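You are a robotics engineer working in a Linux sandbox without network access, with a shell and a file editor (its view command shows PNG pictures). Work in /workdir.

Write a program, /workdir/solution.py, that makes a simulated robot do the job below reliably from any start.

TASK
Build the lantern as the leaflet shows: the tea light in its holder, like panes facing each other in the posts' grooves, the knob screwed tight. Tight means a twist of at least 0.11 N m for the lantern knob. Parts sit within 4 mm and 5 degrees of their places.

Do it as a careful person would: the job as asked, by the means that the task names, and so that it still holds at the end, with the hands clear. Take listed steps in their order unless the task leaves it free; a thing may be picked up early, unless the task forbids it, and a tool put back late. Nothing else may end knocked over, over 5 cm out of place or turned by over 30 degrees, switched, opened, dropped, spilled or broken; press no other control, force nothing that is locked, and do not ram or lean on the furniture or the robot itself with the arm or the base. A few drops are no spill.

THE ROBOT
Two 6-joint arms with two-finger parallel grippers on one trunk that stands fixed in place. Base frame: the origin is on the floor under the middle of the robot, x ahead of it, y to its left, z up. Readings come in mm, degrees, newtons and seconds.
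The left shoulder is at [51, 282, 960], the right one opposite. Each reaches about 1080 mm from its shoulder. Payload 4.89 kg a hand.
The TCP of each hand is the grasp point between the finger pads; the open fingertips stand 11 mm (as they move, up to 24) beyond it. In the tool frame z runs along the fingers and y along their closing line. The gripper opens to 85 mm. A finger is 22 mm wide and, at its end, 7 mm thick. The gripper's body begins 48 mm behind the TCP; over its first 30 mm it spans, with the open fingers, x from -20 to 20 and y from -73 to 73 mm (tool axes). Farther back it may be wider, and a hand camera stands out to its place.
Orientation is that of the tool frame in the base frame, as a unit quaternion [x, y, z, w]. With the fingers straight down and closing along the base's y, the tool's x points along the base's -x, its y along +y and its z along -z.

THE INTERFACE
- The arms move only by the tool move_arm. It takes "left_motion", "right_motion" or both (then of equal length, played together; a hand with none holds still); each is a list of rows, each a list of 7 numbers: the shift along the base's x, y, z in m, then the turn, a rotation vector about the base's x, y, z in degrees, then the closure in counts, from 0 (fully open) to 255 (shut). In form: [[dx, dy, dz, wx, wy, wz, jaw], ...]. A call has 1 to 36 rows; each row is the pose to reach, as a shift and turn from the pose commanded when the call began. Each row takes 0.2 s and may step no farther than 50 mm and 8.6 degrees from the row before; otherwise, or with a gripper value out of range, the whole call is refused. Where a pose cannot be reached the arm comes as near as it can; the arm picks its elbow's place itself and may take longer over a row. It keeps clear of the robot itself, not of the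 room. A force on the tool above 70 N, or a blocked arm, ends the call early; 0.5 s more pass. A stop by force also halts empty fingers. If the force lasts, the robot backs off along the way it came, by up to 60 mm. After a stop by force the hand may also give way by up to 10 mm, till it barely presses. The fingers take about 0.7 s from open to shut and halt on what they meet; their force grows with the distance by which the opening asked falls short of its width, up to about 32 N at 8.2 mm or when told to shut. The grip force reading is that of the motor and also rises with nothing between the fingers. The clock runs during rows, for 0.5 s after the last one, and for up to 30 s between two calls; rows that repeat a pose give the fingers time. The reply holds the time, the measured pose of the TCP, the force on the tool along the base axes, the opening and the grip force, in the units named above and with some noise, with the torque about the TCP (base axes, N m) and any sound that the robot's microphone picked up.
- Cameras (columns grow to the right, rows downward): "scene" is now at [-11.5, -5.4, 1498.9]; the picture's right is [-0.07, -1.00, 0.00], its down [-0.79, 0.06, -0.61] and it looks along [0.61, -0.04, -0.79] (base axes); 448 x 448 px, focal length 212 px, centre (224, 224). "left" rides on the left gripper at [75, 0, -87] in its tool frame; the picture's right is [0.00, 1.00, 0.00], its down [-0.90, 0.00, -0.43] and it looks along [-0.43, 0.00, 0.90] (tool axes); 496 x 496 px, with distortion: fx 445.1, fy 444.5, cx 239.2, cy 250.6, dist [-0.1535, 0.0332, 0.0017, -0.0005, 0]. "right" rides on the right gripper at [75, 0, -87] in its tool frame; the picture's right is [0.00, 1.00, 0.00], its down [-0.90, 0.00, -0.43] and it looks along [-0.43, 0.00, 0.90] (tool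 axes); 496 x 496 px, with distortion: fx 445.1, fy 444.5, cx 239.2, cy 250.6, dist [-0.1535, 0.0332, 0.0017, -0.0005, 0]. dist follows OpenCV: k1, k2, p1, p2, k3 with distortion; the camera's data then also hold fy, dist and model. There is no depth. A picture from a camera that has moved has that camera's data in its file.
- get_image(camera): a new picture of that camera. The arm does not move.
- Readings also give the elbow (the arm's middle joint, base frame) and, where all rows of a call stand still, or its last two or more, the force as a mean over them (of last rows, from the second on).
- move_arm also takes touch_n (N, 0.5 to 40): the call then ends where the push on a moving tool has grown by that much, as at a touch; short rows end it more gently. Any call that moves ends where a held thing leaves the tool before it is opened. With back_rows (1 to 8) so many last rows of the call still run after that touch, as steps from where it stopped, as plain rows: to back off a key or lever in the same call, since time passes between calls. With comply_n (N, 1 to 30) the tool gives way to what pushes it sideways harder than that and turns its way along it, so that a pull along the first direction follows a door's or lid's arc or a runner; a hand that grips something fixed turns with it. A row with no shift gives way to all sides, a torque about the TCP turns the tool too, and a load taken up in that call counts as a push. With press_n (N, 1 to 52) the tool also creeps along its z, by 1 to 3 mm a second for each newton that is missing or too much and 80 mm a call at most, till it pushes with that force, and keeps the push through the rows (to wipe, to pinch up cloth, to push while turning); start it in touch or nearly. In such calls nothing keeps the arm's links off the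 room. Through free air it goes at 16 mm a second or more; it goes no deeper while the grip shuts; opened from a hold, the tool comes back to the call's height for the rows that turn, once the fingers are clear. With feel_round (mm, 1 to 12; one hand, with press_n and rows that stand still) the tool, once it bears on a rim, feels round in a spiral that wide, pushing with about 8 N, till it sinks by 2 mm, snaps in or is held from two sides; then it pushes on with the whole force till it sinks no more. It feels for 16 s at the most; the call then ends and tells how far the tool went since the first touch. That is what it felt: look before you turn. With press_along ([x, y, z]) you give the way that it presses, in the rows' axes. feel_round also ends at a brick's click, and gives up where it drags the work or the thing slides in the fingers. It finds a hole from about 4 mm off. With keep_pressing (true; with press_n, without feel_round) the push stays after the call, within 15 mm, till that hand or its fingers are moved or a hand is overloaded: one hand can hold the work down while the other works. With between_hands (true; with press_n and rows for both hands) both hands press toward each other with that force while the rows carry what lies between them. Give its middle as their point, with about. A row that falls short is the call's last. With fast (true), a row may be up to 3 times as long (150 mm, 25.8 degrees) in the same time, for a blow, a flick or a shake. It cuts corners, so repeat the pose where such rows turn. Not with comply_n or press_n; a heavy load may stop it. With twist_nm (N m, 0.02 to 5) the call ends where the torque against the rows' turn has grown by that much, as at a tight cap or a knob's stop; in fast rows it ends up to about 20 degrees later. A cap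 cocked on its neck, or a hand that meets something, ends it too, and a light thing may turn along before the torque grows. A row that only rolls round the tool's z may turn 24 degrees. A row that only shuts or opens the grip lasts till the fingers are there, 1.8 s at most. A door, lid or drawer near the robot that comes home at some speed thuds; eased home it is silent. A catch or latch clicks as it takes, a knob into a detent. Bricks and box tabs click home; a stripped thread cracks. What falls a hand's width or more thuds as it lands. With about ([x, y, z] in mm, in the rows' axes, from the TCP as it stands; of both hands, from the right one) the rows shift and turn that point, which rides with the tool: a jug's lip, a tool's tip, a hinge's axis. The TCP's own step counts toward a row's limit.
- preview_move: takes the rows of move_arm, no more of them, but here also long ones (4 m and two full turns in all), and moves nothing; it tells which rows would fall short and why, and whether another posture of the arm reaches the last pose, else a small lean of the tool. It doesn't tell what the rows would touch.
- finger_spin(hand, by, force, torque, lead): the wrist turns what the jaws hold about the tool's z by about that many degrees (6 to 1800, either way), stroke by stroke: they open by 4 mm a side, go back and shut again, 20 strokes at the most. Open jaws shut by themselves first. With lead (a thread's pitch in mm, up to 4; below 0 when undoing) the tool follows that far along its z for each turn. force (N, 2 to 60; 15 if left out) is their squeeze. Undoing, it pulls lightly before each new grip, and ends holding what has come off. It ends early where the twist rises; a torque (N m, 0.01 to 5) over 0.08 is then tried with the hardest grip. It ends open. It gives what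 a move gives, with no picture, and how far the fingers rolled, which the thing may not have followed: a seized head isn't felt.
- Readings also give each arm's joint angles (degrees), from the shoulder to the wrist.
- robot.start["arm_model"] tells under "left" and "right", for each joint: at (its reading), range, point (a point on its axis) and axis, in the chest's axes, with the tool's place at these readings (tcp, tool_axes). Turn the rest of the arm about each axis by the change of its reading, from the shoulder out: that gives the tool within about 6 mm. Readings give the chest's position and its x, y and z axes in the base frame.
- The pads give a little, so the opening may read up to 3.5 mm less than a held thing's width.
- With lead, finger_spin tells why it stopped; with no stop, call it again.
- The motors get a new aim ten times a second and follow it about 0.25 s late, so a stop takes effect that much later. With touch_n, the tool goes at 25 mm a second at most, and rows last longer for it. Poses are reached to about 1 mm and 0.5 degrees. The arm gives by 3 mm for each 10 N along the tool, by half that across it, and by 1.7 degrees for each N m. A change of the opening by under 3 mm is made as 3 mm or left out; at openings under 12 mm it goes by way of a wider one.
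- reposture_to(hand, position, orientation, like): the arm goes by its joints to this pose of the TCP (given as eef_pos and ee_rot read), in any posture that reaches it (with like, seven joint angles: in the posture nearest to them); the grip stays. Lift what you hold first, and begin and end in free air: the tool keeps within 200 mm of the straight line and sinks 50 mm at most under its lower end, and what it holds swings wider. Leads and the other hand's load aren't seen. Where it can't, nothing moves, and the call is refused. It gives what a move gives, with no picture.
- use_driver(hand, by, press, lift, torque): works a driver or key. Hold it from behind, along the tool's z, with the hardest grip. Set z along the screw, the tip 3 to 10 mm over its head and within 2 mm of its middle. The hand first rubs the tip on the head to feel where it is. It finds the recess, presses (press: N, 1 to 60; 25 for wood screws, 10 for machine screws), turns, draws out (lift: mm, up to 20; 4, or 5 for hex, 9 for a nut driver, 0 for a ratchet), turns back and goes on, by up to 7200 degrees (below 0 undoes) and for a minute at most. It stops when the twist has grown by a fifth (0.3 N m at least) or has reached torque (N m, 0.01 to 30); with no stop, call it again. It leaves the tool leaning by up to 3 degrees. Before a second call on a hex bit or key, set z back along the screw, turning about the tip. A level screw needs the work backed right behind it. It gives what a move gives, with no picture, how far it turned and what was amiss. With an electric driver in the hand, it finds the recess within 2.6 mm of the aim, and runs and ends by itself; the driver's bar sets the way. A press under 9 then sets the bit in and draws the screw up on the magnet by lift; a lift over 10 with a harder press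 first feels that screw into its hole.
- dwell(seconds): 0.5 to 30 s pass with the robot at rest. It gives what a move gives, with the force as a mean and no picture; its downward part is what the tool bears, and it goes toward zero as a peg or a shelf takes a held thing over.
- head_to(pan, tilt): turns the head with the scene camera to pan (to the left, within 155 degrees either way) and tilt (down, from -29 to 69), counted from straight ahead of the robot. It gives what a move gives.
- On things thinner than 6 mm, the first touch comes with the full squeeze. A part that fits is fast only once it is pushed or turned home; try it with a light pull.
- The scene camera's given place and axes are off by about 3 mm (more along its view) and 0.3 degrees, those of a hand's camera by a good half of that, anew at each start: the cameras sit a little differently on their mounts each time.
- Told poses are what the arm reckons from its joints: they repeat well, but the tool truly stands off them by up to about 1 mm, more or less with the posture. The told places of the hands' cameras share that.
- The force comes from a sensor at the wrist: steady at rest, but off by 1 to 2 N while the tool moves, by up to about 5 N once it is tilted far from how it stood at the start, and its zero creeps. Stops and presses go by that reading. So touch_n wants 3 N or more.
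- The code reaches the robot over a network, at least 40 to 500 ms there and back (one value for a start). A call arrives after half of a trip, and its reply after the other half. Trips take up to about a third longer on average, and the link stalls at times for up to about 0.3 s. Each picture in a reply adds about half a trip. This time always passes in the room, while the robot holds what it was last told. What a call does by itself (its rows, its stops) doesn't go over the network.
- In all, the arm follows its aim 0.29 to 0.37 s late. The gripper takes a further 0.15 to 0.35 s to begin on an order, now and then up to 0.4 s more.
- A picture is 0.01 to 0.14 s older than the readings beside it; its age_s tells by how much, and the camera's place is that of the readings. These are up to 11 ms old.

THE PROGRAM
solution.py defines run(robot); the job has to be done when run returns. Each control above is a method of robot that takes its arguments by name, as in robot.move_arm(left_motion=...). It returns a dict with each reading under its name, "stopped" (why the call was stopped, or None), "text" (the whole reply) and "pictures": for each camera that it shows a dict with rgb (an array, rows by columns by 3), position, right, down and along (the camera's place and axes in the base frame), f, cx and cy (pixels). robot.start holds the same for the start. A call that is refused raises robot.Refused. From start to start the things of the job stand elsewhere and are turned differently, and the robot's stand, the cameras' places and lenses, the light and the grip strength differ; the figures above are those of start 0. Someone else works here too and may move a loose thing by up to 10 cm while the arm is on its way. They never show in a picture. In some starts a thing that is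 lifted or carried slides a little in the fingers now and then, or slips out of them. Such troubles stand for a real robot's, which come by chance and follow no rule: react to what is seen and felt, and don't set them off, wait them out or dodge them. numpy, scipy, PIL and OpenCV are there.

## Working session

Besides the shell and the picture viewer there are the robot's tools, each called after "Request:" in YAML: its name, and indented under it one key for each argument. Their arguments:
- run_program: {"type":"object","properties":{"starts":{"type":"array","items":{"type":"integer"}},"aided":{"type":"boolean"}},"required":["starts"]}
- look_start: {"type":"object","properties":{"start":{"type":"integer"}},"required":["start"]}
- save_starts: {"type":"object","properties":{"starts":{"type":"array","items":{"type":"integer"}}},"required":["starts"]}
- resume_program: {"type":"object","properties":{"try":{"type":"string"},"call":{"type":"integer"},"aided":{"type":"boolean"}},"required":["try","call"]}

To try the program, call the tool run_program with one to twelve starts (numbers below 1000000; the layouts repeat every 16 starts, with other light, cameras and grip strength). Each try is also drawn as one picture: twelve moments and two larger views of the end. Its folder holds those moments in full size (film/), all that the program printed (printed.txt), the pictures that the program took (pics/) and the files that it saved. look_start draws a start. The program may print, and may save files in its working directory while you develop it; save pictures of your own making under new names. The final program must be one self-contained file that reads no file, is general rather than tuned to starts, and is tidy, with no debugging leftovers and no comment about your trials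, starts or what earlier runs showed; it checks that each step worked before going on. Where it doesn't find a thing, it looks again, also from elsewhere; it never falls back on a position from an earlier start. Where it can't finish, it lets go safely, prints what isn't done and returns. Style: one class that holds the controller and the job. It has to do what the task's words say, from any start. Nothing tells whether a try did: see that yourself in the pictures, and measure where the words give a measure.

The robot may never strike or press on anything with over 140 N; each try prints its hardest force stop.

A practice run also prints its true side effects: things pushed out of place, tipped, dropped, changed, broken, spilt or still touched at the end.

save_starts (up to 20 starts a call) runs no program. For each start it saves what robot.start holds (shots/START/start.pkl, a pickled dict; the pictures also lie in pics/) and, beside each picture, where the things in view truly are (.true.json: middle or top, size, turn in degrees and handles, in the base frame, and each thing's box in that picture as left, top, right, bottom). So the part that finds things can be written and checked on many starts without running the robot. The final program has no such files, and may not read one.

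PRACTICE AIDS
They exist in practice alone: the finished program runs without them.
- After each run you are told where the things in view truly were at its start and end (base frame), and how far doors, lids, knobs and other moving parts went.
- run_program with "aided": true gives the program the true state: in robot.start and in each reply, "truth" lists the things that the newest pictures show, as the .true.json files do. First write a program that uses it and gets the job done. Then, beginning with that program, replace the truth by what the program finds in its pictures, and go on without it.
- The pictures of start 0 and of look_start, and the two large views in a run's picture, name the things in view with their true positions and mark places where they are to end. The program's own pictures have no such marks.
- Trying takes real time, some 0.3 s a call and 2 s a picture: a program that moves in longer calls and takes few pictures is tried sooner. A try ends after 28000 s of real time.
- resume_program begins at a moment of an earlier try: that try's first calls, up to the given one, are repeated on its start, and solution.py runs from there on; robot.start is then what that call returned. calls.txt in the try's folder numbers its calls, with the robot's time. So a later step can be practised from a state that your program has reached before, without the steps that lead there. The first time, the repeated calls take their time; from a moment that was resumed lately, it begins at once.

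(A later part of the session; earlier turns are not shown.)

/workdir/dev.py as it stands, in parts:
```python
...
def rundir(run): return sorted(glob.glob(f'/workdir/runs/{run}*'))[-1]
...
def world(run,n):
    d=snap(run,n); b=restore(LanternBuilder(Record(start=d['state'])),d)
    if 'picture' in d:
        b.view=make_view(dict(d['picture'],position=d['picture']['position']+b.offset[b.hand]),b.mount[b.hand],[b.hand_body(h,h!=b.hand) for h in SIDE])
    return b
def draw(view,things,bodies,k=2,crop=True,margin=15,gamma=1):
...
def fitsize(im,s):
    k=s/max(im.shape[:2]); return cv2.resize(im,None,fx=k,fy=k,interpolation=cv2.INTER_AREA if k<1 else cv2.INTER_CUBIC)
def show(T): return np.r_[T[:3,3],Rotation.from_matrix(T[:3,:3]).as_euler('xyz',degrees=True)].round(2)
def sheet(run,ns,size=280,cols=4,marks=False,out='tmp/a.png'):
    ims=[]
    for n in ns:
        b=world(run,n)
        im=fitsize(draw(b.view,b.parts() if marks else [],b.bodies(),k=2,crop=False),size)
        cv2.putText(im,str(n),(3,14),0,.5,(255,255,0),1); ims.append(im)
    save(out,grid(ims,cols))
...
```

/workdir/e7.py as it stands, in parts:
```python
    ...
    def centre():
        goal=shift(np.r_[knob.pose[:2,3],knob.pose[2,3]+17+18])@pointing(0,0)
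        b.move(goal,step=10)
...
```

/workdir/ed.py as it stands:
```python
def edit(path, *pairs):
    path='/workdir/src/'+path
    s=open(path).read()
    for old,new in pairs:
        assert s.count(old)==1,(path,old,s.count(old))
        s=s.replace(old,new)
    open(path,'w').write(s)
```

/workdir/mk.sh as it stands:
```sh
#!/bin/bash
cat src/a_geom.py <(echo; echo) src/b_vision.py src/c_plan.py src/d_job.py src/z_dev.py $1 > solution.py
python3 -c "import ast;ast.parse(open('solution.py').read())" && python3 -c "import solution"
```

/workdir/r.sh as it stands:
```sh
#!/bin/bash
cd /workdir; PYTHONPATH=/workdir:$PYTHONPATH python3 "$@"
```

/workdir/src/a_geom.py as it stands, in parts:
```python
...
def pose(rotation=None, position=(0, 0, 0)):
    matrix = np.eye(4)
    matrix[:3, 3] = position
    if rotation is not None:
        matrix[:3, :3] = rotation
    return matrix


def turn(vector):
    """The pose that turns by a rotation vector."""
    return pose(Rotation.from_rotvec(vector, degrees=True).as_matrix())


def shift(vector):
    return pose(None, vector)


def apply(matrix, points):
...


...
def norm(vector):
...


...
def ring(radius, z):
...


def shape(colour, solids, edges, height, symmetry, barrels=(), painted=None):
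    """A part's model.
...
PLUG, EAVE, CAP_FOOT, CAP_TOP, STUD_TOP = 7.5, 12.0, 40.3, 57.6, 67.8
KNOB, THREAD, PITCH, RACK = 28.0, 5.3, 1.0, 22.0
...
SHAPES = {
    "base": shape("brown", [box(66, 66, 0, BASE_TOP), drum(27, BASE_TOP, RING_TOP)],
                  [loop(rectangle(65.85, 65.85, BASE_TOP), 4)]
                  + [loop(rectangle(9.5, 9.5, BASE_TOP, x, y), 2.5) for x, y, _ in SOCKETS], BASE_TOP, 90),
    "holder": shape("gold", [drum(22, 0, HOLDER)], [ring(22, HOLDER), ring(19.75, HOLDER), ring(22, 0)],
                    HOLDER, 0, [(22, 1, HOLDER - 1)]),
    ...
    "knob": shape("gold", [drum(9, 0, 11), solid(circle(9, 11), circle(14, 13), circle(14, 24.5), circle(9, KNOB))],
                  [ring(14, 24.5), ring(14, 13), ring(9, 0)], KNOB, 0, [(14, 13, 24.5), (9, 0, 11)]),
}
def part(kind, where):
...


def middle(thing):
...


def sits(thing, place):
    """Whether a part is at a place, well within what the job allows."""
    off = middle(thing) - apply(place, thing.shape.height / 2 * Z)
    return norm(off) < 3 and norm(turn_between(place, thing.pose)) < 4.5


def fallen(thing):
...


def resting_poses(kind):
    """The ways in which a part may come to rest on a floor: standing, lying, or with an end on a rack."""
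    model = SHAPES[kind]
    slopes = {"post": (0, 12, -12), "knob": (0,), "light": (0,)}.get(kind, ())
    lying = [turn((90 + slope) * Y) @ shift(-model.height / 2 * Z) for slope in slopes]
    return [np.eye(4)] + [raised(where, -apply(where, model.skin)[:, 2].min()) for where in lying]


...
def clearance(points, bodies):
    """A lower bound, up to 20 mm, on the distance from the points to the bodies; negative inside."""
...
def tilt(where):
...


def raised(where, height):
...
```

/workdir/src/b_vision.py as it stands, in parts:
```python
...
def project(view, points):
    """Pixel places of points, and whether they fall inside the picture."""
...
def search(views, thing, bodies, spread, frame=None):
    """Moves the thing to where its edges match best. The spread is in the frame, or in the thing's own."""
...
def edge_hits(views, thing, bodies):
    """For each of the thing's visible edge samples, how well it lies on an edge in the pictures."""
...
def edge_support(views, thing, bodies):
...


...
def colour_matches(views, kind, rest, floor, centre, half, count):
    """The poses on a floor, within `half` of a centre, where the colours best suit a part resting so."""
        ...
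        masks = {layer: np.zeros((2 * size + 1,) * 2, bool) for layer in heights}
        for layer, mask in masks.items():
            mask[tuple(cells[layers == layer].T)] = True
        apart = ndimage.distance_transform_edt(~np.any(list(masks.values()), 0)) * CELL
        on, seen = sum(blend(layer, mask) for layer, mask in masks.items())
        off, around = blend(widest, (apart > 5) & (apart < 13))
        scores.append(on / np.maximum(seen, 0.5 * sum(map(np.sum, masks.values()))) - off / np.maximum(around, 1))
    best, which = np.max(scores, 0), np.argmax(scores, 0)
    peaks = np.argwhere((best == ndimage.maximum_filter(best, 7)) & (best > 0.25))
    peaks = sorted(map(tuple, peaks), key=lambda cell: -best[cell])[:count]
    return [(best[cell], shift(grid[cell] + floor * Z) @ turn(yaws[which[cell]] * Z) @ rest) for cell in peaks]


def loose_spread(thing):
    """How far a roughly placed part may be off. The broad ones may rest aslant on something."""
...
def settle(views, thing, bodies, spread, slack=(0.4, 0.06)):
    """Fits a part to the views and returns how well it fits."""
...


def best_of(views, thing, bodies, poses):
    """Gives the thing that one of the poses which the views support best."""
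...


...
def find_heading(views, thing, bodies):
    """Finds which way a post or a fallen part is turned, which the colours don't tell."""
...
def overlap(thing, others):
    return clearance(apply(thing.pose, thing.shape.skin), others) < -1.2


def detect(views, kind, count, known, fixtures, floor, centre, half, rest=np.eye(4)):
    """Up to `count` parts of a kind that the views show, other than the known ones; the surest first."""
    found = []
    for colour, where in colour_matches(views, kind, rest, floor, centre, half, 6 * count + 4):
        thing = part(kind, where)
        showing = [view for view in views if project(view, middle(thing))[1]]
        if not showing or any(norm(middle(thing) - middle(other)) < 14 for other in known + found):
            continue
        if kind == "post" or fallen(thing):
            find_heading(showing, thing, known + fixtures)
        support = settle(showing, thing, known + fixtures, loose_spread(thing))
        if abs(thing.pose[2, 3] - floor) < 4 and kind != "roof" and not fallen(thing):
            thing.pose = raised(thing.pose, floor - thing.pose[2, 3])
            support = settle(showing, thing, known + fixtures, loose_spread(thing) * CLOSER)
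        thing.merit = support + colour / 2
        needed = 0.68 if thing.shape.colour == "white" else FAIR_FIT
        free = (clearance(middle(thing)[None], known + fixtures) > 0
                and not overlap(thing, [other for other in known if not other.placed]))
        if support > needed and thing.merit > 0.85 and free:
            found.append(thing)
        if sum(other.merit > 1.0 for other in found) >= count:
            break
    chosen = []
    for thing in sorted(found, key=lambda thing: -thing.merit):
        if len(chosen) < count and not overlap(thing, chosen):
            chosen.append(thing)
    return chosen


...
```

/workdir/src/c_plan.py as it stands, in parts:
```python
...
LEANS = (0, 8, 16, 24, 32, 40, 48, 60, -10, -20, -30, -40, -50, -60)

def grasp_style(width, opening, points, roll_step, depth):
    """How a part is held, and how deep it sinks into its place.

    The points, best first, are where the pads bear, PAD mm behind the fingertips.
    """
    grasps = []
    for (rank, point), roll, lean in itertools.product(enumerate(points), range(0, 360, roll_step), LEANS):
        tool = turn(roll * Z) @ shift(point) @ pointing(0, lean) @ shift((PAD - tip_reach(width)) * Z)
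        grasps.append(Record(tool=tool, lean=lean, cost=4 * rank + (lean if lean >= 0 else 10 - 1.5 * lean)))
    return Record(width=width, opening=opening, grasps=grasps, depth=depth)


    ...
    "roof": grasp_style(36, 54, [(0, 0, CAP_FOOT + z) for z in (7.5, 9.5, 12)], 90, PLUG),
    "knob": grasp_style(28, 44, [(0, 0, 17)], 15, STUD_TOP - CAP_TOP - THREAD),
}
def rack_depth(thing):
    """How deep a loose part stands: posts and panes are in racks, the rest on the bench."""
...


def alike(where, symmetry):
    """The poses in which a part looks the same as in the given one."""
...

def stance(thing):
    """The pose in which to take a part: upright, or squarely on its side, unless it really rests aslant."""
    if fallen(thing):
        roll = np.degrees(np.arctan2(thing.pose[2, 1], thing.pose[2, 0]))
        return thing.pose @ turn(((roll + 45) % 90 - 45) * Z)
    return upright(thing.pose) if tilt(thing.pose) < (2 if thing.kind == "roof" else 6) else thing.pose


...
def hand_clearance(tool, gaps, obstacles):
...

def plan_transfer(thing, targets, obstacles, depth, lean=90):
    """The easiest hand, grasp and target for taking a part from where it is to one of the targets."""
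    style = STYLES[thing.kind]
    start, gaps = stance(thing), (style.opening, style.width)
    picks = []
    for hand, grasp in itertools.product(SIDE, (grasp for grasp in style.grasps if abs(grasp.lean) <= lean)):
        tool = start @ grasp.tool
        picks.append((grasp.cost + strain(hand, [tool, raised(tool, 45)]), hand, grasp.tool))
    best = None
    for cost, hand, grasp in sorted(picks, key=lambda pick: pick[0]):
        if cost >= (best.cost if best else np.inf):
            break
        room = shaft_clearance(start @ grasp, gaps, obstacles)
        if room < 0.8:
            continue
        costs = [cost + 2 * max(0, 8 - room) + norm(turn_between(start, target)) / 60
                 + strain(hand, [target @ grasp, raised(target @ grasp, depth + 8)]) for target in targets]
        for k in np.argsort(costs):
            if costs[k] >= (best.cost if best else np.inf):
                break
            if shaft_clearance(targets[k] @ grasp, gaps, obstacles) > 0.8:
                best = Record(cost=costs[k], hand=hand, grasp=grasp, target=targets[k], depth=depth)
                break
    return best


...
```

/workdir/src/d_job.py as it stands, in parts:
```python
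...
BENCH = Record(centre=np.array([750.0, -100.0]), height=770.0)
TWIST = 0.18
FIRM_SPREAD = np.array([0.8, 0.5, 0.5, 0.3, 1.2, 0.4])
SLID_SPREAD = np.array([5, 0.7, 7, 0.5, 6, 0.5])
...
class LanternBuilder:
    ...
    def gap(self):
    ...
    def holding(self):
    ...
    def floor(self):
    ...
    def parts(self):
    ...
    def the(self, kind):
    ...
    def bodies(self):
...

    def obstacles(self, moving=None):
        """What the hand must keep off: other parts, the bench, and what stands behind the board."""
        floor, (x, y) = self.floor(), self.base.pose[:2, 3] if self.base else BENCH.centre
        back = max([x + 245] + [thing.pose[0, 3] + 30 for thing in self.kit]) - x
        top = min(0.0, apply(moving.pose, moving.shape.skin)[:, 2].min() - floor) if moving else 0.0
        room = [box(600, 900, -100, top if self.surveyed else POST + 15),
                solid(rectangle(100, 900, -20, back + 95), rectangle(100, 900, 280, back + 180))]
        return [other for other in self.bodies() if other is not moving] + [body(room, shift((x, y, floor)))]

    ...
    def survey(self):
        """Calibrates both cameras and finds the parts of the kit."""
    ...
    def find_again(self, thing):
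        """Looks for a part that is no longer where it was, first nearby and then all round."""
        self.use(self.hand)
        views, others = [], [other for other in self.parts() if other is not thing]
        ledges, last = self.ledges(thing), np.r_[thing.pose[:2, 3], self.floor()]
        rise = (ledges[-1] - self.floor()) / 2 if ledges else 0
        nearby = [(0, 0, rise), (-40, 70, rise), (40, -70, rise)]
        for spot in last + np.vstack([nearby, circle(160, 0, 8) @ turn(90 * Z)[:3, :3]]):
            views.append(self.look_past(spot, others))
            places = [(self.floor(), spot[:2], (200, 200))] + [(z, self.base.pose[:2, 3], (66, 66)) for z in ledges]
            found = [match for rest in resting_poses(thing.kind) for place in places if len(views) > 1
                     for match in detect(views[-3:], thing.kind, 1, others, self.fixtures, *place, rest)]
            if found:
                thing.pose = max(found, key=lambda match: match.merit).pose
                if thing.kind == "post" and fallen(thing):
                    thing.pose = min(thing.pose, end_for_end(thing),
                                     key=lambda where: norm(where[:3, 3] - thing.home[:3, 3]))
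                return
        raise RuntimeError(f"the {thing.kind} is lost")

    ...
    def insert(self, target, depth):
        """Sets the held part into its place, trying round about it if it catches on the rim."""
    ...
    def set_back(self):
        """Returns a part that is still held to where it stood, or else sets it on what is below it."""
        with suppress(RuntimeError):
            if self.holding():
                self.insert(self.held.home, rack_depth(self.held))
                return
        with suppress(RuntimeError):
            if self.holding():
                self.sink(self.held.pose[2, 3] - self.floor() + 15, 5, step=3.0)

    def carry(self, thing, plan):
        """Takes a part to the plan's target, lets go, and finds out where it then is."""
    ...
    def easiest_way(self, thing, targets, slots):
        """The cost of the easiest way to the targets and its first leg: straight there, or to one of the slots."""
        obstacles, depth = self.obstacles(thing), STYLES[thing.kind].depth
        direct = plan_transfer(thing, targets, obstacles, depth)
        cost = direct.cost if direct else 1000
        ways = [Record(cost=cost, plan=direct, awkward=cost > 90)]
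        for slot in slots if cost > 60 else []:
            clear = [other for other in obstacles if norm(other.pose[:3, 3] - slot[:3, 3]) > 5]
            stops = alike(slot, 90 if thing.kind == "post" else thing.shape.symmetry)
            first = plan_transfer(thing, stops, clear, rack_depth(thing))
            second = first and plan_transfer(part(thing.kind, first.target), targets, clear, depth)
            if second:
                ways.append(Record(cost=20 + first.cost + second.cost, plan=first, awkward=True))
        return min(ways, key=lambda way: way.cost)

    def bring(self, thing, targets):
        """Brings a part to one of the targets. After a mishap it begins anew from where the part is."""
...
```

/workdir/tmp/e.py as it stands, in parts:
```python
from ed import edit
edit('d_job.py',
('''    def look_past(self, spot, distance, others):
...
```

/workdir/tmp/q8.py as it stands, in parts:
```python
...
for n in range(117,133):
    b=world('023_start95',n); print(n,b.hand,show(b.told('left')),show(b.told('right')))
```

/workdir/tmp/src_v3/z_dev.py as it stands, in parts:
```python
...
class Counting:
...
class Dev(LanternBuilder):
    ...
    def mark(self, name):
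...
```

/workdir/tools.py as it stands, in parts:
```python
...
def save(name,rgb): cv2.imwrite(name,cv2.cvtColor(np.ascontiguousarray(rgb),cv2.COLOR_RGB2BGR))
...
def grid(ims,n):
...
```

```bash
cd /workdir; grep -H "FOUND knob" runs/*/log.txt | cut -c1-170; cat > tmp/q9.py <<'E'
from dev import *
ims=[]
for run,ns in (('023_start95',(20,21,22,23,24,25,26,27,28,94,95,96)),):
    for n in ns:
        b=world(run,n); k=b.the('knob')
        c=middle(k) if n not in (23,24,94,95) else (np.array([706,-251,780.]) if n<50 else np.array([755,-200,780.]))
        (u,v),ok=project(b.view,c); s=int(30*445/norm(c-b.view.camera[:3,3]))
        im=cv2.getRectSubPix(b.view.image.astype(np.uint8),(2*s,2*s),(float(u),float(v)))
        im=fitsize(im,200); cv2.putText(im,str(n),(3,14),0,.5,(255,0,0),1); ims.append(im)
save('tmp/a.png',grid(ims,6))
E
./r.sh tmp/q9.py
```

```text
runs/014_start56/log.txt:[219] c120 v46 FOUND knob [932.66 -82.2  769.02  -0.44   0.29  -0.  ] moved [  0.22  -4.27 -33.96]
runs/015_start71/log.txt:[754] c438 v166 FOUND knob [672.84 106.77 768.97   0.34   0.05  -0.  ] moved [16.58 52.76  0.58]
runs/017_start81/log.txt:[1297] c703 v254 FOUND knob [ 968.46 -350.87  763.37   -0.37   -0.33    0.  ] moved [  12.52    0.08 -182.07]
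runs/017_start83/log.txt:[242] c122 v46 FOUND knob [ 830.71 -141.59  769.41    0.27    0.17   -0.  ] moved [ 44.67  73.85 -79.78]
runs/017_start84/log.txt:[708] c410 v155 FOUND knob [ 900.01 -248.38  757.68   -0.27   -0.21    0.  ] moved [  13.38 -104.07   -1.04]
runs/018_start120/log.txt:[241] c119 v45 FOUND knob [ 965.16 -146.5   768.9    -0.38   -0.45    0.  ] moved [ 33.62 -69.13   0.41]
runs/018_start87/log.txt:[773] c443 v166 FOUND knob [677.54 112.82 768.9    0.69  -0.2   -0.  ] moved [22.11 59.38  0.34]
runs/022_start92/log.txt:[899] c492 v175 FOUND knob [ 742.58 -106.1   966.     -0.26   -0.67    0.  ] moved [  0.69  -0.44 -38.29]
runs/022_start93/log.txt:[977] c516 v184 FOUND knob [703.19 314.41 779.4  -16.7   78.64  76.76] moved [ -77.72  311.7  -193.44]
runs/023_start89/log.txt:[171] c67 v24 FOUND knob [770.76 -74.3  776.03 -14.7   81.4  -15.62] moved [ 68.65  45.41 -82.83]
runs/023_start89/log.txt:[260] c115 v40 FOUND knob [ 738.46 -134.47  760.39    0.07   -0.26   -0.  ] moved [  23.31   19.46 -114.4 ]
runs/023_start89/log.txt:[691] c402 v149 FOUND knob [ 703.51 -143.91  780.86   -8.58   88.54  -54.42] moved [  2.63  14.42 -76.26]
runs/023_start94/log.txt:[164] c64 v25 FOUND knob [834.32 -76.78 768.78  -0.    -0.01  -0.  ] moved [-22.87  53.16  -1.29]
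runs/023_start94/log.txt:[253] c120 v46 FOUND knob [1159.22  -69.49  760.32   -4.01   57.41 -170.46] moved [414.14 127.2  -82.7 ]
runs/023_start95/log.txt:[170] c72 v24 FOUND knob [ 706.62 -251.16  758.27   -0.18   -0.3     0.  ] moved [ -17.65  -44.32 -107.91]
runs/023_start95/log.txt:[405] c249 v95 FOUND knob [ 742.46 -204.06  761.31   -0.42   -0.16    0.  ] moved [ 19.45   0.22 -92.95]
runs/023_start95/log.txt:[426] c258 v98 FOUND knob [ 759.74 -198.76  780.22   48.26   86.86 -114.07] moved [17.28  5.31 18.91]
```

View /workdir/tmp/a.png

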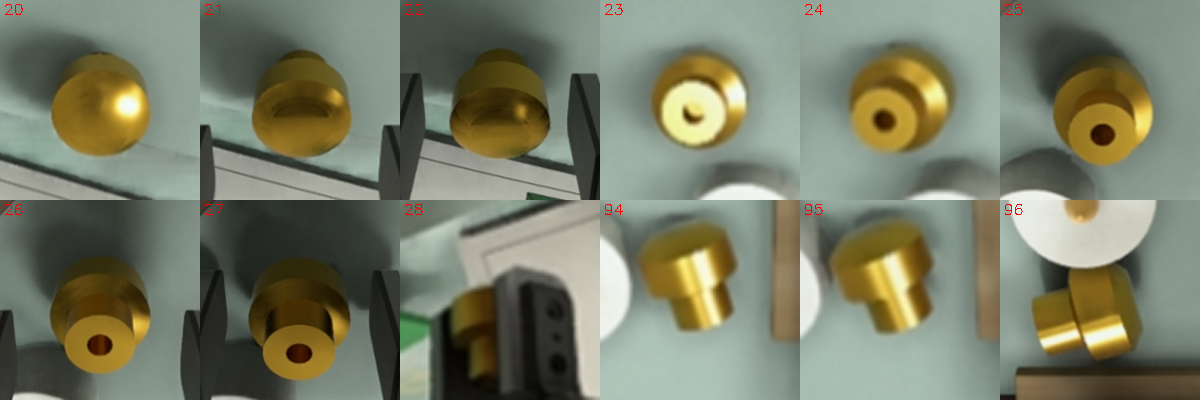

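```bash
cd /workdir; cp -r src tmp/src_v4; cat ed.py; python3 - <<'E'
from ed import edit
edit('a_geom.py',
('''[ring(14, 24.5), ring(14, 13), ring(9, 0)], KNOB, 0, [(14, 13, 24.5), (9, 0, 11)]),''',
 '''[ring(14, 24.5), ring(14, 13), ring(9, 0), ring(3.3, 0)], KNOB, 0, [(14, 13, 24.5), (9, 0, 11)]),'''),
('''    """The ways in which a part may come to rest on a floor: standing, lying, or with an end on a rack."""
    model = SHAPES[kind]
    slopes = {"post": (0, 12, -12), "knob": (0,), "light": (0,)}.get(kind, ())
    lying = [turn((90 + slope) * Y) @ shift(-model.height / 2 * Z) for slope in slopes]
''','''    """The ways in which a part may come to rest on a floor: upright, lying, aslant or upside down."""
    model = SHAPES[kind]
    tilts = {"post": (90, 102, 78), "knob": (90, 180), "light": (90,)}.get(kind, ())
    lying = [turn(degrees * Y) @ shift(-model.height / 2 * Z) for degrees in tilts]
'''))
edit('b_vision.py',
('''    peaks = np.argwhere((best == ndimage.maximum_filter(best, 7)) & (best > 0.25))
''','''    within = np.all(np.abs(grid[..., :2] - centre) <= half, -1)
    peaks = np.argwhere((best == ndimage.maximum_filter(best, 7)) & (best > 0.25) & within)
'''))
E
cat > tmp/q10.py <<'E'
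from dev import *
cases=[('023_start95',24,'down'),('023_start95',95,'side'),('023_start95',98,'side'),('023_start89',24,'side'),('023_start89',40,'?'),('023_start89',149,'side'),('023_start94',25,'up'),('022_start92',175,'up'),('022_start93',184,'side'),
('018_start87',166,'up'),('018_start120',45,'up'),('017_start84',155,'up'),('017_start83',46,'up'),('017_start81',254,'up'),('015_start71',166,'up'),('014_start56',46,'up')]
import re
from multiprocessing import Pool
def go(c):
    run,n,truth=c
    l=[x for x in open(rundir(run)+'/log.txt') if f'v{n} FOUND knob' in x][0]
    p=np.array(re.search(r'knob \[(.*?)\]',l).group(1).split(),float)
    b=world(run,n); views=[world(run,n-1).view,b.view]; k=b.the('knob'); others=[o for o in b.parts() if o is not k]
    out=f'{run} {n} {truth}\n'
    for rest in resting_poses('knob'):
        t=time.time()
        f=detect(views,'knob',1,others,b.fixtures,b.floor() if p[2]<900 else p[2],p[:2],(200,200) if p[2]<900 else (66,66),rest)
        out+=f'   {tilt(rest):.0f} '+(f'{f[0].merit:.2f} sup {edge_support(views,f[0],others+b.fixtures):.2f} mid {middle(f[0]).round(1)} tilt {tilt(f[0].pose):.0f}' if f else '-')+f' {time.time()-t:.1f}s\n'
    return out
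with Pool(4) as P: print(''.join(P.map(go,cases)))
E
OMP_NUM_THREADS=1 ./r.sh tmp/q10.py
```

```text
def edit(path, *pairs):
    path='/workdir/src/'+path
    s=open(path).read()
    for old,new in pairs:
        assert s.count(old)==1,(path,old,s.count(old))
        s=s.replace(old,new)
    open(path,'w').write(s)
023_start95 24 down
   0 1.20 sup 0.91 mid [ 706.6 -251.1  772.1] tilt 0 0.8s
   90 0.86 sup 0.58 mid [ 703.9 -253.3  782.3] tilt 78 2.5s
   180 1.25 sup 0.94 mid [ 707.1 -251.5  779.6] tilt 179 2.5s
023_start95 95 side
   0 1.00 sup 0.67 mid [ 742.4 -204.   775.3] tilt 1 0.4s
   90 - 2.3s
   180 - 2.3s
023_start95 98 side
   0 - 0.9s
   90 1.21 sup 0.92 mid [ 746.4 -203.   780.9] tilt 88 2.2s
   180 - 5.4s
023_start89 24 side
   0 1.01 sup 0.71 mid [787.3 -74.4 777.9] tilt 0 0.8s
   90 1.04 sup 0.73 mid [784.5 -74.5 778.2] tilt 82 2.4s
   180 1.01 sup 0.65 mid [789.3 -74.7 780.8] tilt 167 2.5s
023_start89 40 ?
   0 1.17 sup 0.84 mid [ 738.4 -134.5  774.3] tilt 0 0.7s
   90 0.92 sup 0.61 mid [ 737.2 -135.2  777.6] tilt 85 2.3s
   180 1.23 sup 0.86 mid [ 739.  -134.7  781.9] tilt 179 2.5s
023_start89 149 side
   0 - 1.1s
   90 - 2.2s
   180 - 2.4s
023_start94 25 up
   0 1.28 sup 0.95 mid [834.3 -76.8 782.8] tilt 0 0.5s
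   90 0.98 sup 0.66 mid [837.6 -75.5 786.9] tilt 69 4.5s
   180 1.02 sup 0.65 mid [833.9 -76.4 790.4] tilt 164 2.7s
022_start92 175 up
   0 1.23 sup 0.96 mid [ 742.4 -106.   980. ] tilt 1 1.0s
   90 0.87 sup 0.58 mid [ 740.8 -108.9  987.8] tilt 67 2.3s
   180 1.00 sup 0.68 mid [ 742.3 -106.   989.5] tilt 179 2.3s
022_start93 184 side
   0 - 0.4s
   90 - 1.0s
   180 - 1.5s
018_start87 166 up
   0 1.26 sup 0.92 mid [677.4 112.7 782.9] tilt 1 1.0s
   90 0.92 sup 0.59 mid [678.9 111.9 784.4] tilt 104 15.7s
   180 1.06 sup 0.67 mid [678.4 112.7 789.9] tilt 178 1.3s
018_start120 45 up
   0 1.22 sup 0.95 mid [ 964.9 -146.5  782.9] tilt 1 1.0s
   90 0.93 sup 0.65 mid [ 968.3 -145.   784.4] tilt 65 5.2s
   180 1.01 sup 0.71 mid [ 965.  -146.4  782.3] tilt 17 2.6s
017_start84 155 up
   0 1.19 sup 0.94 mid [ 899.9 -248.2  771.8] tilt 0 0.6s
   90 0.93 sup 0.67 mid [ 895.4 -245.1  781.4] tilt 73 2.5s
   180 0.96 sup 0.67 mid [ 900.3 -248.5  780.6] tilt 178 2.4s
017_start83 46 up
   0 1.32 sup 0.97 mid [ 830.8 -141.7  783.4] tilt 0 1.0s
   90 0.99 sup 0.65 mid [ 827.3 -141.8  787.9] tilt 95 2.0s
   180 1.09 sup 0.68 mid [ 831.3 -141.5  790.4] tilt 172 2.8s
017_start81 254 up
   0 1.25 sup 0.91 mid [ 968.4 -350.7  777.4] tilt 0 0.7s
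   90 0.93 sup 0.60 mid [ 968.8 -347.9  786.4] tilt 83 4.5s
   180 1.01 sup 0.63 mid [ 968.  -350.7  787.5] tilt 179 2.7s
015_start71 166 up
   0 1.34 sup 0.99 mid [672.9 106.7 782.9] tilt 0 0.9s
   90 1.00 sup 0.66 mid [672.8 105.8 785.5] tilt 100 2.3s
   180 1.18 sup 0.79 mid [673.5 106.7 790.7] tilt 178 2.7s
014_start56 46 up
   0 1.23 sup 0.96 mid [932.8 -82.1 783. ] tilt 1 1.0s
   90 1.04 sup 0.77 mid [936.4 -79.6 783.7] tilt 50 2.3s
   180 1.02 sup 0.73 mid [933.6 -81.9 782.5] tilt 15 1.7s
```

```bash
cd /workdir; cat > tmp/q11.py <<'E'
from dev import *
import re
ims=[]
for run,n in (('023_start95',95),('023_start89',24),('023_start89',149),('022_start93',184)):
    l=[x for x in open(rundir(run)+'/log.txt') if f'v{n} FOUND knob' in x][0]
    p=np.array(re.search(r'knob \[(.*?)\]',l).group(1).split(),float)
    b=world(run,n); views=[world(run,n-1).view,b.view]; k=b.the('knob'); others=[o for o in b.parts() if o is not k]
    rest=resting_poses('knob')[1]
    ms=colour_matches(views,'knob',rest,b.floor(),p[:2],(200,200),10)
    print(run,n,p)
    for c,w in ms[:3]:
        t=part('knob',w); m0=middle(t)
        find_heading(views,t,others+b.fixtures); m1=show(t.pose)
        s=settle(views,t,others+b.fixtures,loose_spread(t))
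        print('  ',round(c,2),m0.round(0),m1,show(t.pose),round(s,2),overlap(t,[o for o in others if not o.placed]))
        if norm(m0[:2]-p[:2])<30:
            for v in views: ims.append(fitsize(draw(v,[t],others+b.fixtures,k=6,margin=10),250))
save('tmp/a.png',grid(ims,4))
E
./r.sh tmp/q11.py
```

```text
023_start95 95 [ 742.46 -204.06  761.31   -0.42   -0.16    0.  ]
   0.62 [ 743. -203.  783.] [ 758.65 -198.55  782.77  -21.93   85.94  175.51] [ 760.5  -198.83  779.41  -38.23   88.32  159.73] 0.93 True
   0.4 [617. -17. 783.] [613.35  -2.34 777.76  -9.31  73.33 -71.04] [611.96  -3.19 776.15 -14.6   66.65 -72.35] 0.57 True
023_start89 24 [770.76 -74.3  776.03 -14.7   81.4  -15.62]
   0.63 [784. -76. 783.] [769.27 -74.01 779.15  15.41  83.14  14.61] [770.66 -74.25 776.15  17.01  81.39  16.29] 0.73 False
   0.48 [664.  68. 783.] [ 672.27   82.15  778.26  -12.31   77.21 -132.92] [ 672.02   81.69  770.93  -10.01   65.45 -130.91] 0.7 True
023_start89 149 [ 703.51 -143.91  780.86   -8.58   88.54  -54.42]
   0.62 [ 705. -161.  783.] [ 725.89 -171.72  786.55  -97.41   -1.5    69.31] [ 722.88 -171.81  788.79  -96.63   -0.86   66.78] 0.52 True
022_start93 184 [703.19 314.41 779.4  -16.7   78.64  76.76]
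   0.25 [704. 321. 783.] [703.1  308.1  786.23  -7.24  79.64  85.62] [702.31 307.63 787.27  -7.53  75.14  84.82] 0.71 False
```

View /workdir/tmp/a.png

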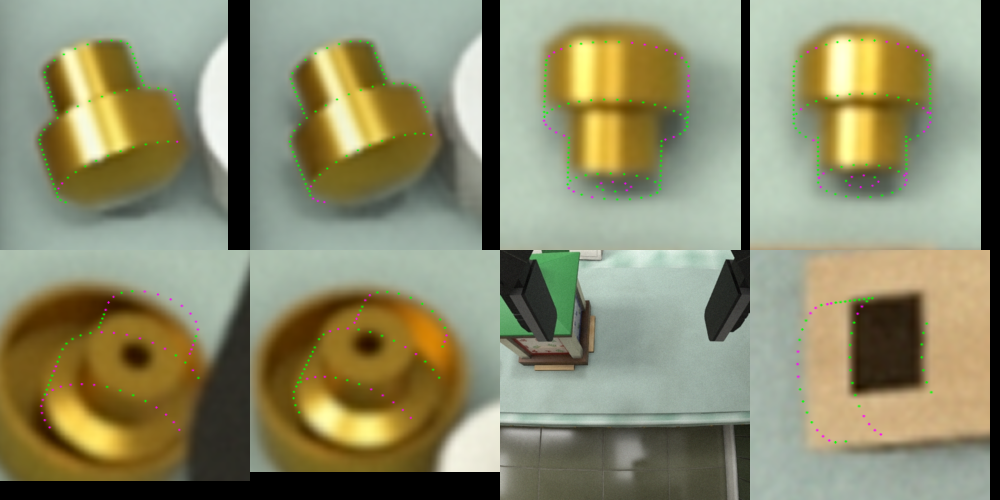

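```bash
cd /workdir; python3 - <<'E'
from ed import edit
edit('a_geom.py',
('"knob": (90, 180)','"knob": (90, 69, 180)'),
('''def sits(thing, place):''','''def bottom(thing):
    return apply(thing.pose, thing.shape.skin)[:, 2].min()


def sits(thing, place):'''),
('''    return [np.eye(4)] + [raised(where, -apply(where, model.skin)[:, 2].min()) for where in lying]''',
 '''    return [np.eye(4)] + [raised(where, -bottom(part(kind, where))) for where in lying]'''),
('''    model = SHAPES[kind]
    tilts = {"post": (90, 102, 78), "knob": (90, 69, 180), "light": (90,)}.get(kind, ())
    lying = [turn(degrees * Y) @ shift(-model.height / 2 * Z) for degrees in tilts]
''','''    tilts = {"post": (90, 102, 78), "knob": (90, 69, 180), "light": (90,)}.get(kind, ())
    lying = [turn(degrees * Y) @ shift(-SHAPES[kind].height / 2 * Z) for degrees in tilts]
'''))
edit('b_vision.py',
('''    return clearance(apply(thing.pose, thing.shape.skin), others) < -1.2
''','''    points = apply(thing.pose, thing.shape.skin)
    return any(clearance(points, [other]) < (-1.2 if "pane" in other.kind else -4) for other in others)
'''),
('''        if abs(thing.pose[2, 3] - floor) < 4 and kind != "roof" and not fallen(thing):
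            thing.pose = raised(thing.pose, floor - thing.pose[2, 3])
''','''        above = (bottom(thing) if fallen(thing) else thing.pose[2, 3]) - floor
        if abs(above) < 4.5 and kind != "roof":
            thing.pose = raised(thing.pose, -above)
'''))
edit('c_plan.py',
('def grasp_style(width, opening, points, roll_step, depth):','def grasp_style(width, opening, points, roll_step, depth, leans=LEANS):'),
('range(0, 360, roll_step), LEANS):','range(0, 360, roll_step), leans):'),
('''grasp_style(28, 44, [(0, 0, 17)], 15, STUD_TOP - CAP_TOP - THREAD),''','''grasp_style(28, 44, [(0, 0, 17), (0, 0, 14)], 15, STUD_TOP - CAP_TOP - THREAD,
                        LEANS + (120, 132, 140, -120, -132, -140)),'''),
('def plan_transfer(thing, targets, obstacles, depth, lean=90):','def plan_transfer(thing, targets, obstacles, depth, lean=180):'),
('''def stance(thing):''','''def stopovers(thing, slot):
    """The poses in which a part may be set down on its way. If it is upside down, it goes onto its side first."""
    if tilt(thing.pose) < 150:
        return alike(slot, 90 if thing.kind == "post" else thing.shape.symmetry)
    return [where for heading in alike(slot, 30) for where in alike(heading @ resting_poses(thing.kind)[1], 0)]


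def stance(thing):'''))
edit('d_job.py',
('''        top = min(0.0, apply(moving.pose, moving.shape.skin)[:, 2].min() - floor) if moving else 0.0
''','''        top = min(0.0, bottom(moving) - floor) if moving else 0.0
'''),
('''            stops = alike(slot, 90 if thing.kind == "post" else thing.shape.symmetry)
            first = plan_transfer(thing, stops, clear, rack_depth(thing))
''','''            first = plan_transfer(thing, stopovers(thing, slot), clear, rack_depth(thing))
'''),
('''            found = [match for rest in resting_poses(thing.kind) for place in places if len(views) > 1
                     for match in detect(views[-3:], thing.kind, 1, others, self.fixtures, *place, rest)]
            if found:
                thing.pose = max(found, key=lambda match: match.merit).pose
''','''            found = [match.pose for rest in resting_poses(thing.kind) for place in places if len(views) > 1
                     for match in detect(views[-3:], thing.kind, 1, others, self.fixtures, *place, rest)
                     if norm(middle(match) - middle(self.base)) < 520 and middle(match)[0] < self.back() + 20]
            if found:
                best_of(views[-3:], thing, self.bodies(), found)
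'''),
('''    def obstacles(self, moving=None):
        """What the hand must keep off: other parts, the bench, and what stands behind the board."""
        floor, (x, y) = self.floor(), self.base.pose[:2, 3] if self.base else BENCH.centre
        back = max([x + 245] + [thing.pose[0, 3] + 30 for thing in self.kit]) - x
''','''    def centre(self):
        return self.base.pose[:2, 3] if self.base else BENCH.centre

    def obstacles(self, moving=None):
        """What the hand must keep off: other parts, the bench, and what stands behind the board."""
        floor, (x, y) = self.floor(), self.centre()
        back = max([FREE_DEPTH] + [thing.pose[0, 3] + 30 - x for thing in self.kit])
'''))
edit('d_job.py',
('''    def centre(self):
        return self.base.pose[:2, 3] if self.base else BENCH.centre

''',''),
('self.floor(), self.centre()','self.floor(), self.base.pose[:2, 3] if self.base else BENCH.centre'),
('''if norm(middle(match) - middle(self.base)) < 520 and middle(match)[0] < self.back() + 20]''','''if match.pose[0, 3] < self.base.pose[0, 3] + FREE_DEPTH + 40]'''),
('TWIST = 0.18\n','FREE_DEPTH = 245.0\nTWIST = 0.18\n'),
('''        with suppress(RuntimeError):
            if self.holding():
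                self.insert(self.held.home, rack_depth(self.held))
                return
''','''        with suppress(RuntimeError):
            if self.holding() and hand_clearance(self.held.home @ inverse(self.grip), [self.gap()],
                                                 self.obstacles(self.held)) > -2:
                self.insert(self.held.home, rack_depth(self.held))
                return
'''))
E
sed -i 's/for rest in resting_poses(.knob.):/for rest in resting_poses("knob"):/' tmp/q10.py
python3 - <<'E'
s=open('/workdir/tmp/q10.py').read()
s=s.replace("sup {edge_support(views,f[0],others+b.fixtures):.2f}","sup {edge_support(views,f[0],others+b.fixtures):.2f} ev {np.sum(edge_hits(views,f[0],others+b.fixtures)-.6):.1f}")
open('/workdir/tmp/q10.py','w').write(s)
E
OMP_NUM_THREADS=1 ./r.sh tmp/q10.py
```

```text
023_start95 24 down
   0 1.20 sup 0.91 ev 38.5 mid [ 706.6 -251.1  772.1] tilt 0 0.8s
   90 - 3.0s
   69 0.90 sup 0.62 ev 3.9 mid [ 704.1 -249.2  782.6] tilt 75 2.6s
   180 1.25 sup 0.94 ev 69.2 mid [ 706.2 -250.9  782.8] tilt 179 3.1s
023_start95 95 side
   0 1.00 sup 0.67 ev 8.6 mid [ 742.4 -204.   775.3] tilt 1 0.5s
   90 1.20 sup 0.89 ev 44.6 mid [ 745.9 -203.1  782.7] tilt 88 3.0s
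   69 1.21 sup 0.91 ev 46.3 mid [ 745.9 -203.1  782.9] tilt 88 2.7s
   180 - 2.7s
023_start95 98 side
   0 - 0.9s
   90 1.20 sup 0.90 ev 45.5 mid [ 745.7 -203.   782.9] tilt 88 1.8s
   69 1.19 sup 0.90 ev 46.2 mid [ 745.7 -203.   782.8] tilt 88 2.6s
   180 - 5.4s
023_start89 24 side
   0 1.01 sup 0.71 ev 15.3 mid [787.3 -74.4 777.9] tilt 0 0.8s
   90 1.04 sup 0.73 ev 29.4 mid [784.5 -74.5 778.2] tilt 82 3.0s
   69 1.12 sup 0.81 ev 38.1 mid [785.8 -75.1 783.2] tilt 65 2.8s
   180 0.95 sup 0.60 ev -0.9 mid [787.3 -74.9 784.9] tilt 167 2.9s
023_start89 40 ?
   0 1.17 sup 0.84 ev 30.6 mid [ 738.4 -134.5  774.3] tilt 0 0.7s
   90 0.92 sup 0.61 ev 0.9 mid [ 737.2 -135.2  777.6] tilt 85 2.4s
   69 0.93 sup 0.61 ev 1.8 mid [ 736.2 -135.5  782.9] tilt 75 2.4s
   180 1.25 sup 0.87 ev 53.9 mid [ 738.5 -134.6  783.5] tilt 179 2.8s
023_start89 149 side
   0 - 0.8s
   90 - 2.3s
   69 - 2.2s
   180 - 2.4s
023_start94 25 up
   0 1.28 sup 0.95 ev 53.4 mid [834.3 -76.8 782.8] tilt 0 1.1s
   90 0.98 sup 0.66 ev 9.2 mid [837.6 -75.5 786.9] tilt 69 4.8s
   69 1.09 sup 0.77 ev 15.1 mid [836.2 -76.5 785.3] tilt 34 2.6s
   180 1.02 sup 0.65 ev 9.4 mid [833.9 -76.4 790.4] tilt 164 2.6s
022_start92 175 up
   0 1.23 sup 0.96 ev 37.4 mid [ 742.4 -106.   980. ] tilt 1 0.9s
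   90 0.87 sup 0.58 ev -1.7 mid [ 740.8 -108.9  987.8] tilt 67 2.2s
   69 0.94 sup 0.67 ev 4.5 mid [ 743.9 -106.5  982.4] tilt 39 2.3s
   180 1.00 sup 0.68 ev 12.2 mid [ 742.3 -106.   989.5] tilt 179 2.6s
022_start93 184 side
   0 - 0.6s
   90 - 0.8s
   69 - 1.2s
   180 - 1.8s
018_start87 166 up
   0 1.26 sup 0.92 ev 41.4 mid [677.4 112.7 782.9] tilt 1 0.9s
   90 0.91 sup 0.58 ev -2.8 mid [678.6 112.2 784.9] tilt 105 18.9s
   69 1.04 sup 0.70 ev 12.2 mid [679.7 113.3 785.2] tilt 34 2.1s
   180 1.06 sup 0.67 ev 14.7 mid [678.4 112.7 789.9] tilt 178 1.2s
018_start120 45 up
   0 1.22 sup 0.95 ev 43.7 mid [ 964.9 -146.5  782.9] tilt 1 1.0s
   90 1.08 sup 0.81 ev 18.2 mid [ 969.1 -145.   783.3] tilt 47 2.3s
   69 1.13 sup 0.85 ev 19.0 mid [ 967.6 -145.8  785.1] tilt 45 2.8s
   180 1.01 sup 0.71 ev 11.4 mid [ 965.  -146.4  782.3] tilt 17 2.8s
017_start84 155 up
   0 1.19 sup 0.94 ev 43.3 mid [ 899.9 -248.2  771.8] tilt 0 0.9s
   90 0.92 sup 0.66 ev 7.5 mid [ 894.8 -244.7  782.4] tilt 72 2.9s
   69 1.02 sup 0.75 ev 18.2 mid [ 902.7 -246.4  777.4] tilt 70 2.3s
   180 0.97 sup 0.68 ev 12.5 mid [ 898.8 -247.5  783. ] tilt 177 2.5s
017_start83 46 up
   0 1.32 sup 0.97 ev 51.6 mid [ 830.8 -141.7  783.4] tilt 0 1.0s
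   90 0.95 sup 0.61 ev 1.3 mid [ 828.9 -141.8  784.4] tilt 96 2.9s
   69 1.08 sup 0.73 ev 13.5 mid [ 833.  -140.7  785.6] tilt 37 2.8s
   180 1.09 sup 0.68 ev 16.2 mid [ 831.3 -141.5  790.4] tilt 172 2.7s
017_start81 254 up
   0 1.25 sup 0.91 ev 48.3 mid [ 968.4 -350.7  777.4] tilt 0 0.7s
   90 0.90 sup 0.57 ev -4.2 mid [ 971.6 -348.7  782.7] tilt 82 5.7s
   69 1.17 sup 0.83 ev 20.2 mid [ 966.8 -350.   784.9] tilt 38 2.9s
   180 1.01 sup 0.63 ev 6.6 mid [ 968.  -350.7  787.5] tilt 179 2.3s
015_start71 166 up
   0 1.34 sup 0.99 ev 48.5 mid [672.9 106.7 782.9] tilt 0 1.0s
   90 0.99 sup 0.65 ev 8.1 mid [673.2 105.8 784.4] tilt 99 3.1s
   69 1.07 sup 0.73 ev 17.5 mid [676.3 108.4 784.1] tilt 49 2.8s
   180 1.18 sup 0.79 ev 35.6 mid [673.5 106.7 790.7] tilt 178 2.5s
014_start56 46 up
   0 1.23 sup 0.96 ev 41.0 mid [932.8 -82.1 783. ] tilt 1 0.5s
   90 1.06 sup 0.79 ev 14.9 mid [935.2 -80.5 784.9] tilt 45 1.9s
   69 1.06 sup 0.79 ev 21.7 mid [936.7 -83.4 784.2] tilt 55 2.4s
   180 1.02 sup 0.73 ev 10.2 mid [933.6 -81.9 782.5] tilt 15 2.3s
```

```bash
cd /workdir; cat > e11.py <<'E'
def run(robot):
    b = Dev(Counting(robot)); b.survey()
    k = b.the('knob'); home = k.home
    spot = shift(b.base.pose[:3, 3] + (-10, -125, 0))
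    spots = [shift(b.base.pose[:3, 3] + (x, y, 0)) for x in (-100, -50, 0, 50, 100) for y in (-120, -170, -220, 120)]
    spot = max(spots, key=lambda s: min(norm(s[:2, 3] - t.pose[:2, 3]) - (70 if t.kind in ('roof', 'frame', 'base') or 'pane' in t.kind else 25) for t in b.parts() if t is not k))
    lying = [w for h in alike(spot, 30) for w in alike(h @ resting_poses('knob')[1], 0)]
    try:
        b.carry(k, plan_transfer(k, lying, b.obstacles(k), 0))
        b.carry(k, plan_transfer(k, alike(spot @ resting_poses('knob')[3], 0), b.obstacles(k), 0))
        b.mark('down'); print('down', show(k.pose))
        k.pose = shift((20, 20, 0)) @ spot
        b.bring(k, alike(home, 0)); print('back', show(k.pose))
    except RuntimeError as e: print('FAILED', e)
    b.mark('end')
E
./mk.sh e11.py
```

```text
(no output)
```

Request:
run_program:
  starts: [95,89,94]

```text
start 95: the program ran to its end; ended at 244 s after 110 calls; force stops 0; side effects: none; picture: runs/024_start95/film.png
truly, at the start (base frame, mm): tea light holder middle [618.0, -19.0, 776.0], turned 30.0 degrees; battery tea light middle [745.0, -235.0, 790.0], turned -90.0 degrees; lantern post middle [655.0, 55.0, 836.0], turned 0.0 degrees; lantern post middle [655.0, 110.0, 836.0], turned -90.0 degrees; lantern post middle [655.0, 165.0, 836.0], turned -180.0 degrees; lantern post middle [655.0, 220.0, 836.0], turned -90.0 degrees; berry pane middle [766.0, 235.0, 821.0], turned -90.0 degrees; blue flower pane middle [766.0, 100.0, 821.0], turned -90.0 degrees; berry pane middle [826.0, 100.0, 821.0], turned -90.0 degrees; blue flower pane middle [826.0, 235.0, 821.0], turned -90.0 degrees; lantern top frame middle [657.0, -355.0, 777.0], turned -90.0 degrees; lantern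 roof middle [895.0, -292.0, 803.0], turned -76.0 degrees; lantern knob middle [879.0, -125.0, 783.0], turned 75.0 degrees; lantern base middle [730.0, -100.0, 783.0], turned -90.0 degrees; lantern work board middle [735.0, -100.0, 775.0], turned -90.0 degrees
truly, at the end (base frame, mm): tea light holder middle [618.0, -19.0, 776.0], turned 30.0 degrees; battery tea light middle [745.0, -235.0, 790.0], turned -90.0 degrees; lantern post middle [655.0, 55.0, 836.0], turned 0.0 degrees; lantern post middle [655.0, 110.0, 836.0], turned -90.0 degrees; lantern post middle [655.0, 165.0, 836.0], turned -180.0 degrees; lantern post middle [655.0, 220.0, 836.0], turned -90.0 degrees; berry pane middle [766.0, 235.0, 821.0], turned -90.0 degrees; blue flower pane middle [766.0, 100.0, 821.0], turned -90.0 degrees; berry pane middle [826.0, 100.0, 821.0], turned -90.0 degrees; blue flower pane middle [826.0, 235.0, 821.0], turned -90.0 degrees; lantern top frame middle [657.0, -355.0, 777.0], turned -90.0 degrees; lantern roof middle [895.0, -292.0, 803.0], turned -76.0 degrees; lantern knob middle [630.0, -220.0, 783.0], turned 24.0 degrees; lantern base middle [730.0, -100.0, 783.0], turned -90.0 degrees; lantern work board middle [735.0, -100.0, 775.0], turned -90.0 degrees
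truly, parts that move: drying box door turns from 0 (shut) to 110 (open) degrees: 0 at the start, 0 to 0 on the way, 0 at the end
down [ 630.48 -221.34  797.   -179.95   -0.01  104.54]
Starting on the knob again: the knob is not where it was.
FAILED the knob is out of reach

start 89: the program ran to its end; ended at 231 s after 104 calls; force stops 0; side effects: none; picture: runs/024_start89/film.png
truly, at the start (base frame, mm): tea light holder middle [660.0, 60.0, 776.0], turned 77.0 degrees; battery tea light middle [695.0, -185.0, 790.0], turned -90.0 degrees; lantern post middle [605.0, 105.0, 836.0], turned 0.0 degrees; lantern post middle [605.0, 160.0, 836.0], turned -90.0 degrees; lantern post middle [605.0, 215.0, 836.0], turned 180.0 degrees; lantern post middle [605.0, 270.0, 836.0], turned -90.0 degrees; berry pane middle [716.0, 285.0, 821.0], turned -90.0 degrees; blue flower pane middle [716.0, 150.0, 821.0], turned -90.0 degrees; berry pane middle [776.0, 150.0, 821.0], turned -90.0 degrees; blue flower pane middle [776.0, 285.0, 821.0], turned -90.0 degrees; lantern top frame middle [607.0, -305.0, 777.0], turned -90.0 degrees; lantern roof middle [869.0, -247.0, 800.0], turned -79.0 degrees; lantern knob middle [799.0, -43.0, 783.0], turned -141.0 degrees; lantern base middle [680.0, -50.0, 783.0], turned -90.0 degrees; lantern work board middle [685.0, -50.0, 775.0], turned -90.0 degrees
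truly, at the end (base frame, mm): tea light holder middle [660.0, 60.0, 776.0], turned 77.0 degrees; battery tea light middle [695.0, -185.0, 790.0], turned -90.0 degrees; lantern post middle [605.0, 105.0, 836.0], turned 0.0 degrees; lantern post middle [605.0, 160.0, 836.0], turned -90.0 degrees; lantern post middle [605.0, 215.0, 836.0], turned 180.0 degrees; lantern post middle [605.0, 270.0, 836.0], turned -90.0 degrees; berry pane middle [716.0, 285.0, 821.0], turned -90.0 degrees; blue flower pane middle [716.0, 150.0, 821.0], turned -90.0 degrees; berry pane middle [776.0, 150.0, 821.0], turned -90.0 degrees; blue flower pane middle [776.0, 285.0, 821.0], turned -90.0 degrees; lantern top frame middle [607.0, -305.0, 777.0], turned -90.0 degrees; lantern roof middle [869.0, -247.0, 800.0], turned -79.0 degrees; lantern knob middle [582.0, -170.0, 783.0], turned -130.0 degrees; lantern base middle [680.0, -50.0, 783.0], turned -90.0 degrees; lantern work board middle [685.0, -50.0, 775.0], turned -90.0 degrees
truly, parts that move: drying box door turns from 0 (shut) to 110 (open) degrees: 0 at the start, 0 to 0 on the way, 0 at the end
Starting on the knob again: the knob is not well in the fingers.
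down [ 580.14 -168.8   797.36 -179.87   -0.17  105.27]
Starting on the knob again: the knob is not where it was.
FAILED the knob is out of reach

start 94: the program crashed; ended at 177 s after 62 calls; force stops 0; side effects: none; picture: runs/024_start94/film.png
truly, at the start (base frame, mm): tea light holder middle [599.0, -43.0, 776.0], turned -93.0 degrees; battery tea light middle [745.0, -235.0, 790.0], turned -90.0 degrees; lantern post middle [655.0, 55.0, 836.0], turned 0.0 degrees; lantern post middle [655.0, 110.0, 836.0], turned -90.0 degrees; lantern post middle [655.0, 165.0, 836.0], turned 180.0 degrees; lantern post middle [655.0, 220.0, 836.0], turned -90.0 degrees; berry pane middle [766.0, 235.0, 821.0], turned -90.0 degrees; blue flower pane middle [766.0, 100.0, 821.0], turned -90.0 degrees; berry pane middle [826.0, 100.0, 821.0], turned -90.0 degrees; blue flower pane middle [826.0, 235.0, 821.0], turned -90.0 degrees; lantern top frame middle [657.0, -355.0, 777.0], turned -90.0 degrees; lantern roof middle [965.0, -340.0, 794.0], turned 50.0 degrees; lantern knob middle [858.0, -125.0, 783.0], turned -79.0 degrees; lantern base middle [730.0, -100.0, 783.0], turned -90.0 degrees; 34 mm flat brush middle [778.0, 602.0, 774.0], turned -155.0 degrees; lantern work board middle [735.0, -100.0, 775.0], turned -90.0 degrees
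truly, at the end (base frame, mm): tea light holder middle [599.0, -43.0, 776.0], turned -93.0 degrees; battery tea light middle [745.0, -235.0, 790.0], turned -90.0 degrees; lantern post middle [655.0, 55.0, 836.0], turned 0.0 degrees; lantern post middle [655.0, 110.0, 836.0], turned -90.0 degrees; lantern post middle [655.0, 165.0, 836.0], turned 180.0 degrees; lantern post middle [655.0, 220.0, 836.0], turned -90.0 degrees; berry pane middle [766.0, 235.0, 821.0], turned -90.0 degrees; blue flower pane middle [766.0, 100.0, 821.0], turned -90.0 degrees; berry pane middle [826.0, 100.0, 821.0], turned -90.0 degrees; blue flower pane middle [826.0, 235.0, 821.0], turned -90.0 degrees; lantern top frame middle [657.0, -355.0, 777.0], turned -90.0 degrees; lantern roof middle [965.0, -340.0, 794.0], turned 50.0 degrees; lantern knob middle [844.0, -62.0, 783.0], turned -84.0 degrees; lantern base middle [730.0, -100.0, 783.0], turned -90.0 degrees; lantern work board middle [735.0, -100.0, 775.0], turned -90.0 degrees; lantern leaflet middle [1026.0, 36.0, 893.0], turned -92.0 degrees
truly, parts that move: drying box door turns from 0 (shut) to 110 (open) degrees: 0 at the start, 0 to 0 on the way, 0 at the end
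Starting on the knob again: the knob is not where it was.
Traceback (most recent call last):
  File "solution.py", line 1592, in run
    b.carry(k, plan_transfer(k, alike(spot @ resting_poses('knob')[3], 0), b.obstacles(k), 0))
    ~~~~~~~^^^^^^^^^^^^^^^^^^^^^^^^^^^^^^^^^^^^^^^^^^^^^^^^^^^^^^^^^^^^^^^^^^^^^^^^^^^^^^^^^^^
  File "solution.py", line 1321, in carry
    self.take(thing, plan)
    ~~~~~~~~~^^^^^^^^^^^^^
  File "solution.py", line 1543, in take
    self.note('plan', thing.kind, plan.hand, round(plan.cost), show(thing.pose @ plan.grasp), show(plan.target))
                                  ^^^^^^^^^
AttributeError: 'NoneType' object has no attribute 'hand'
```

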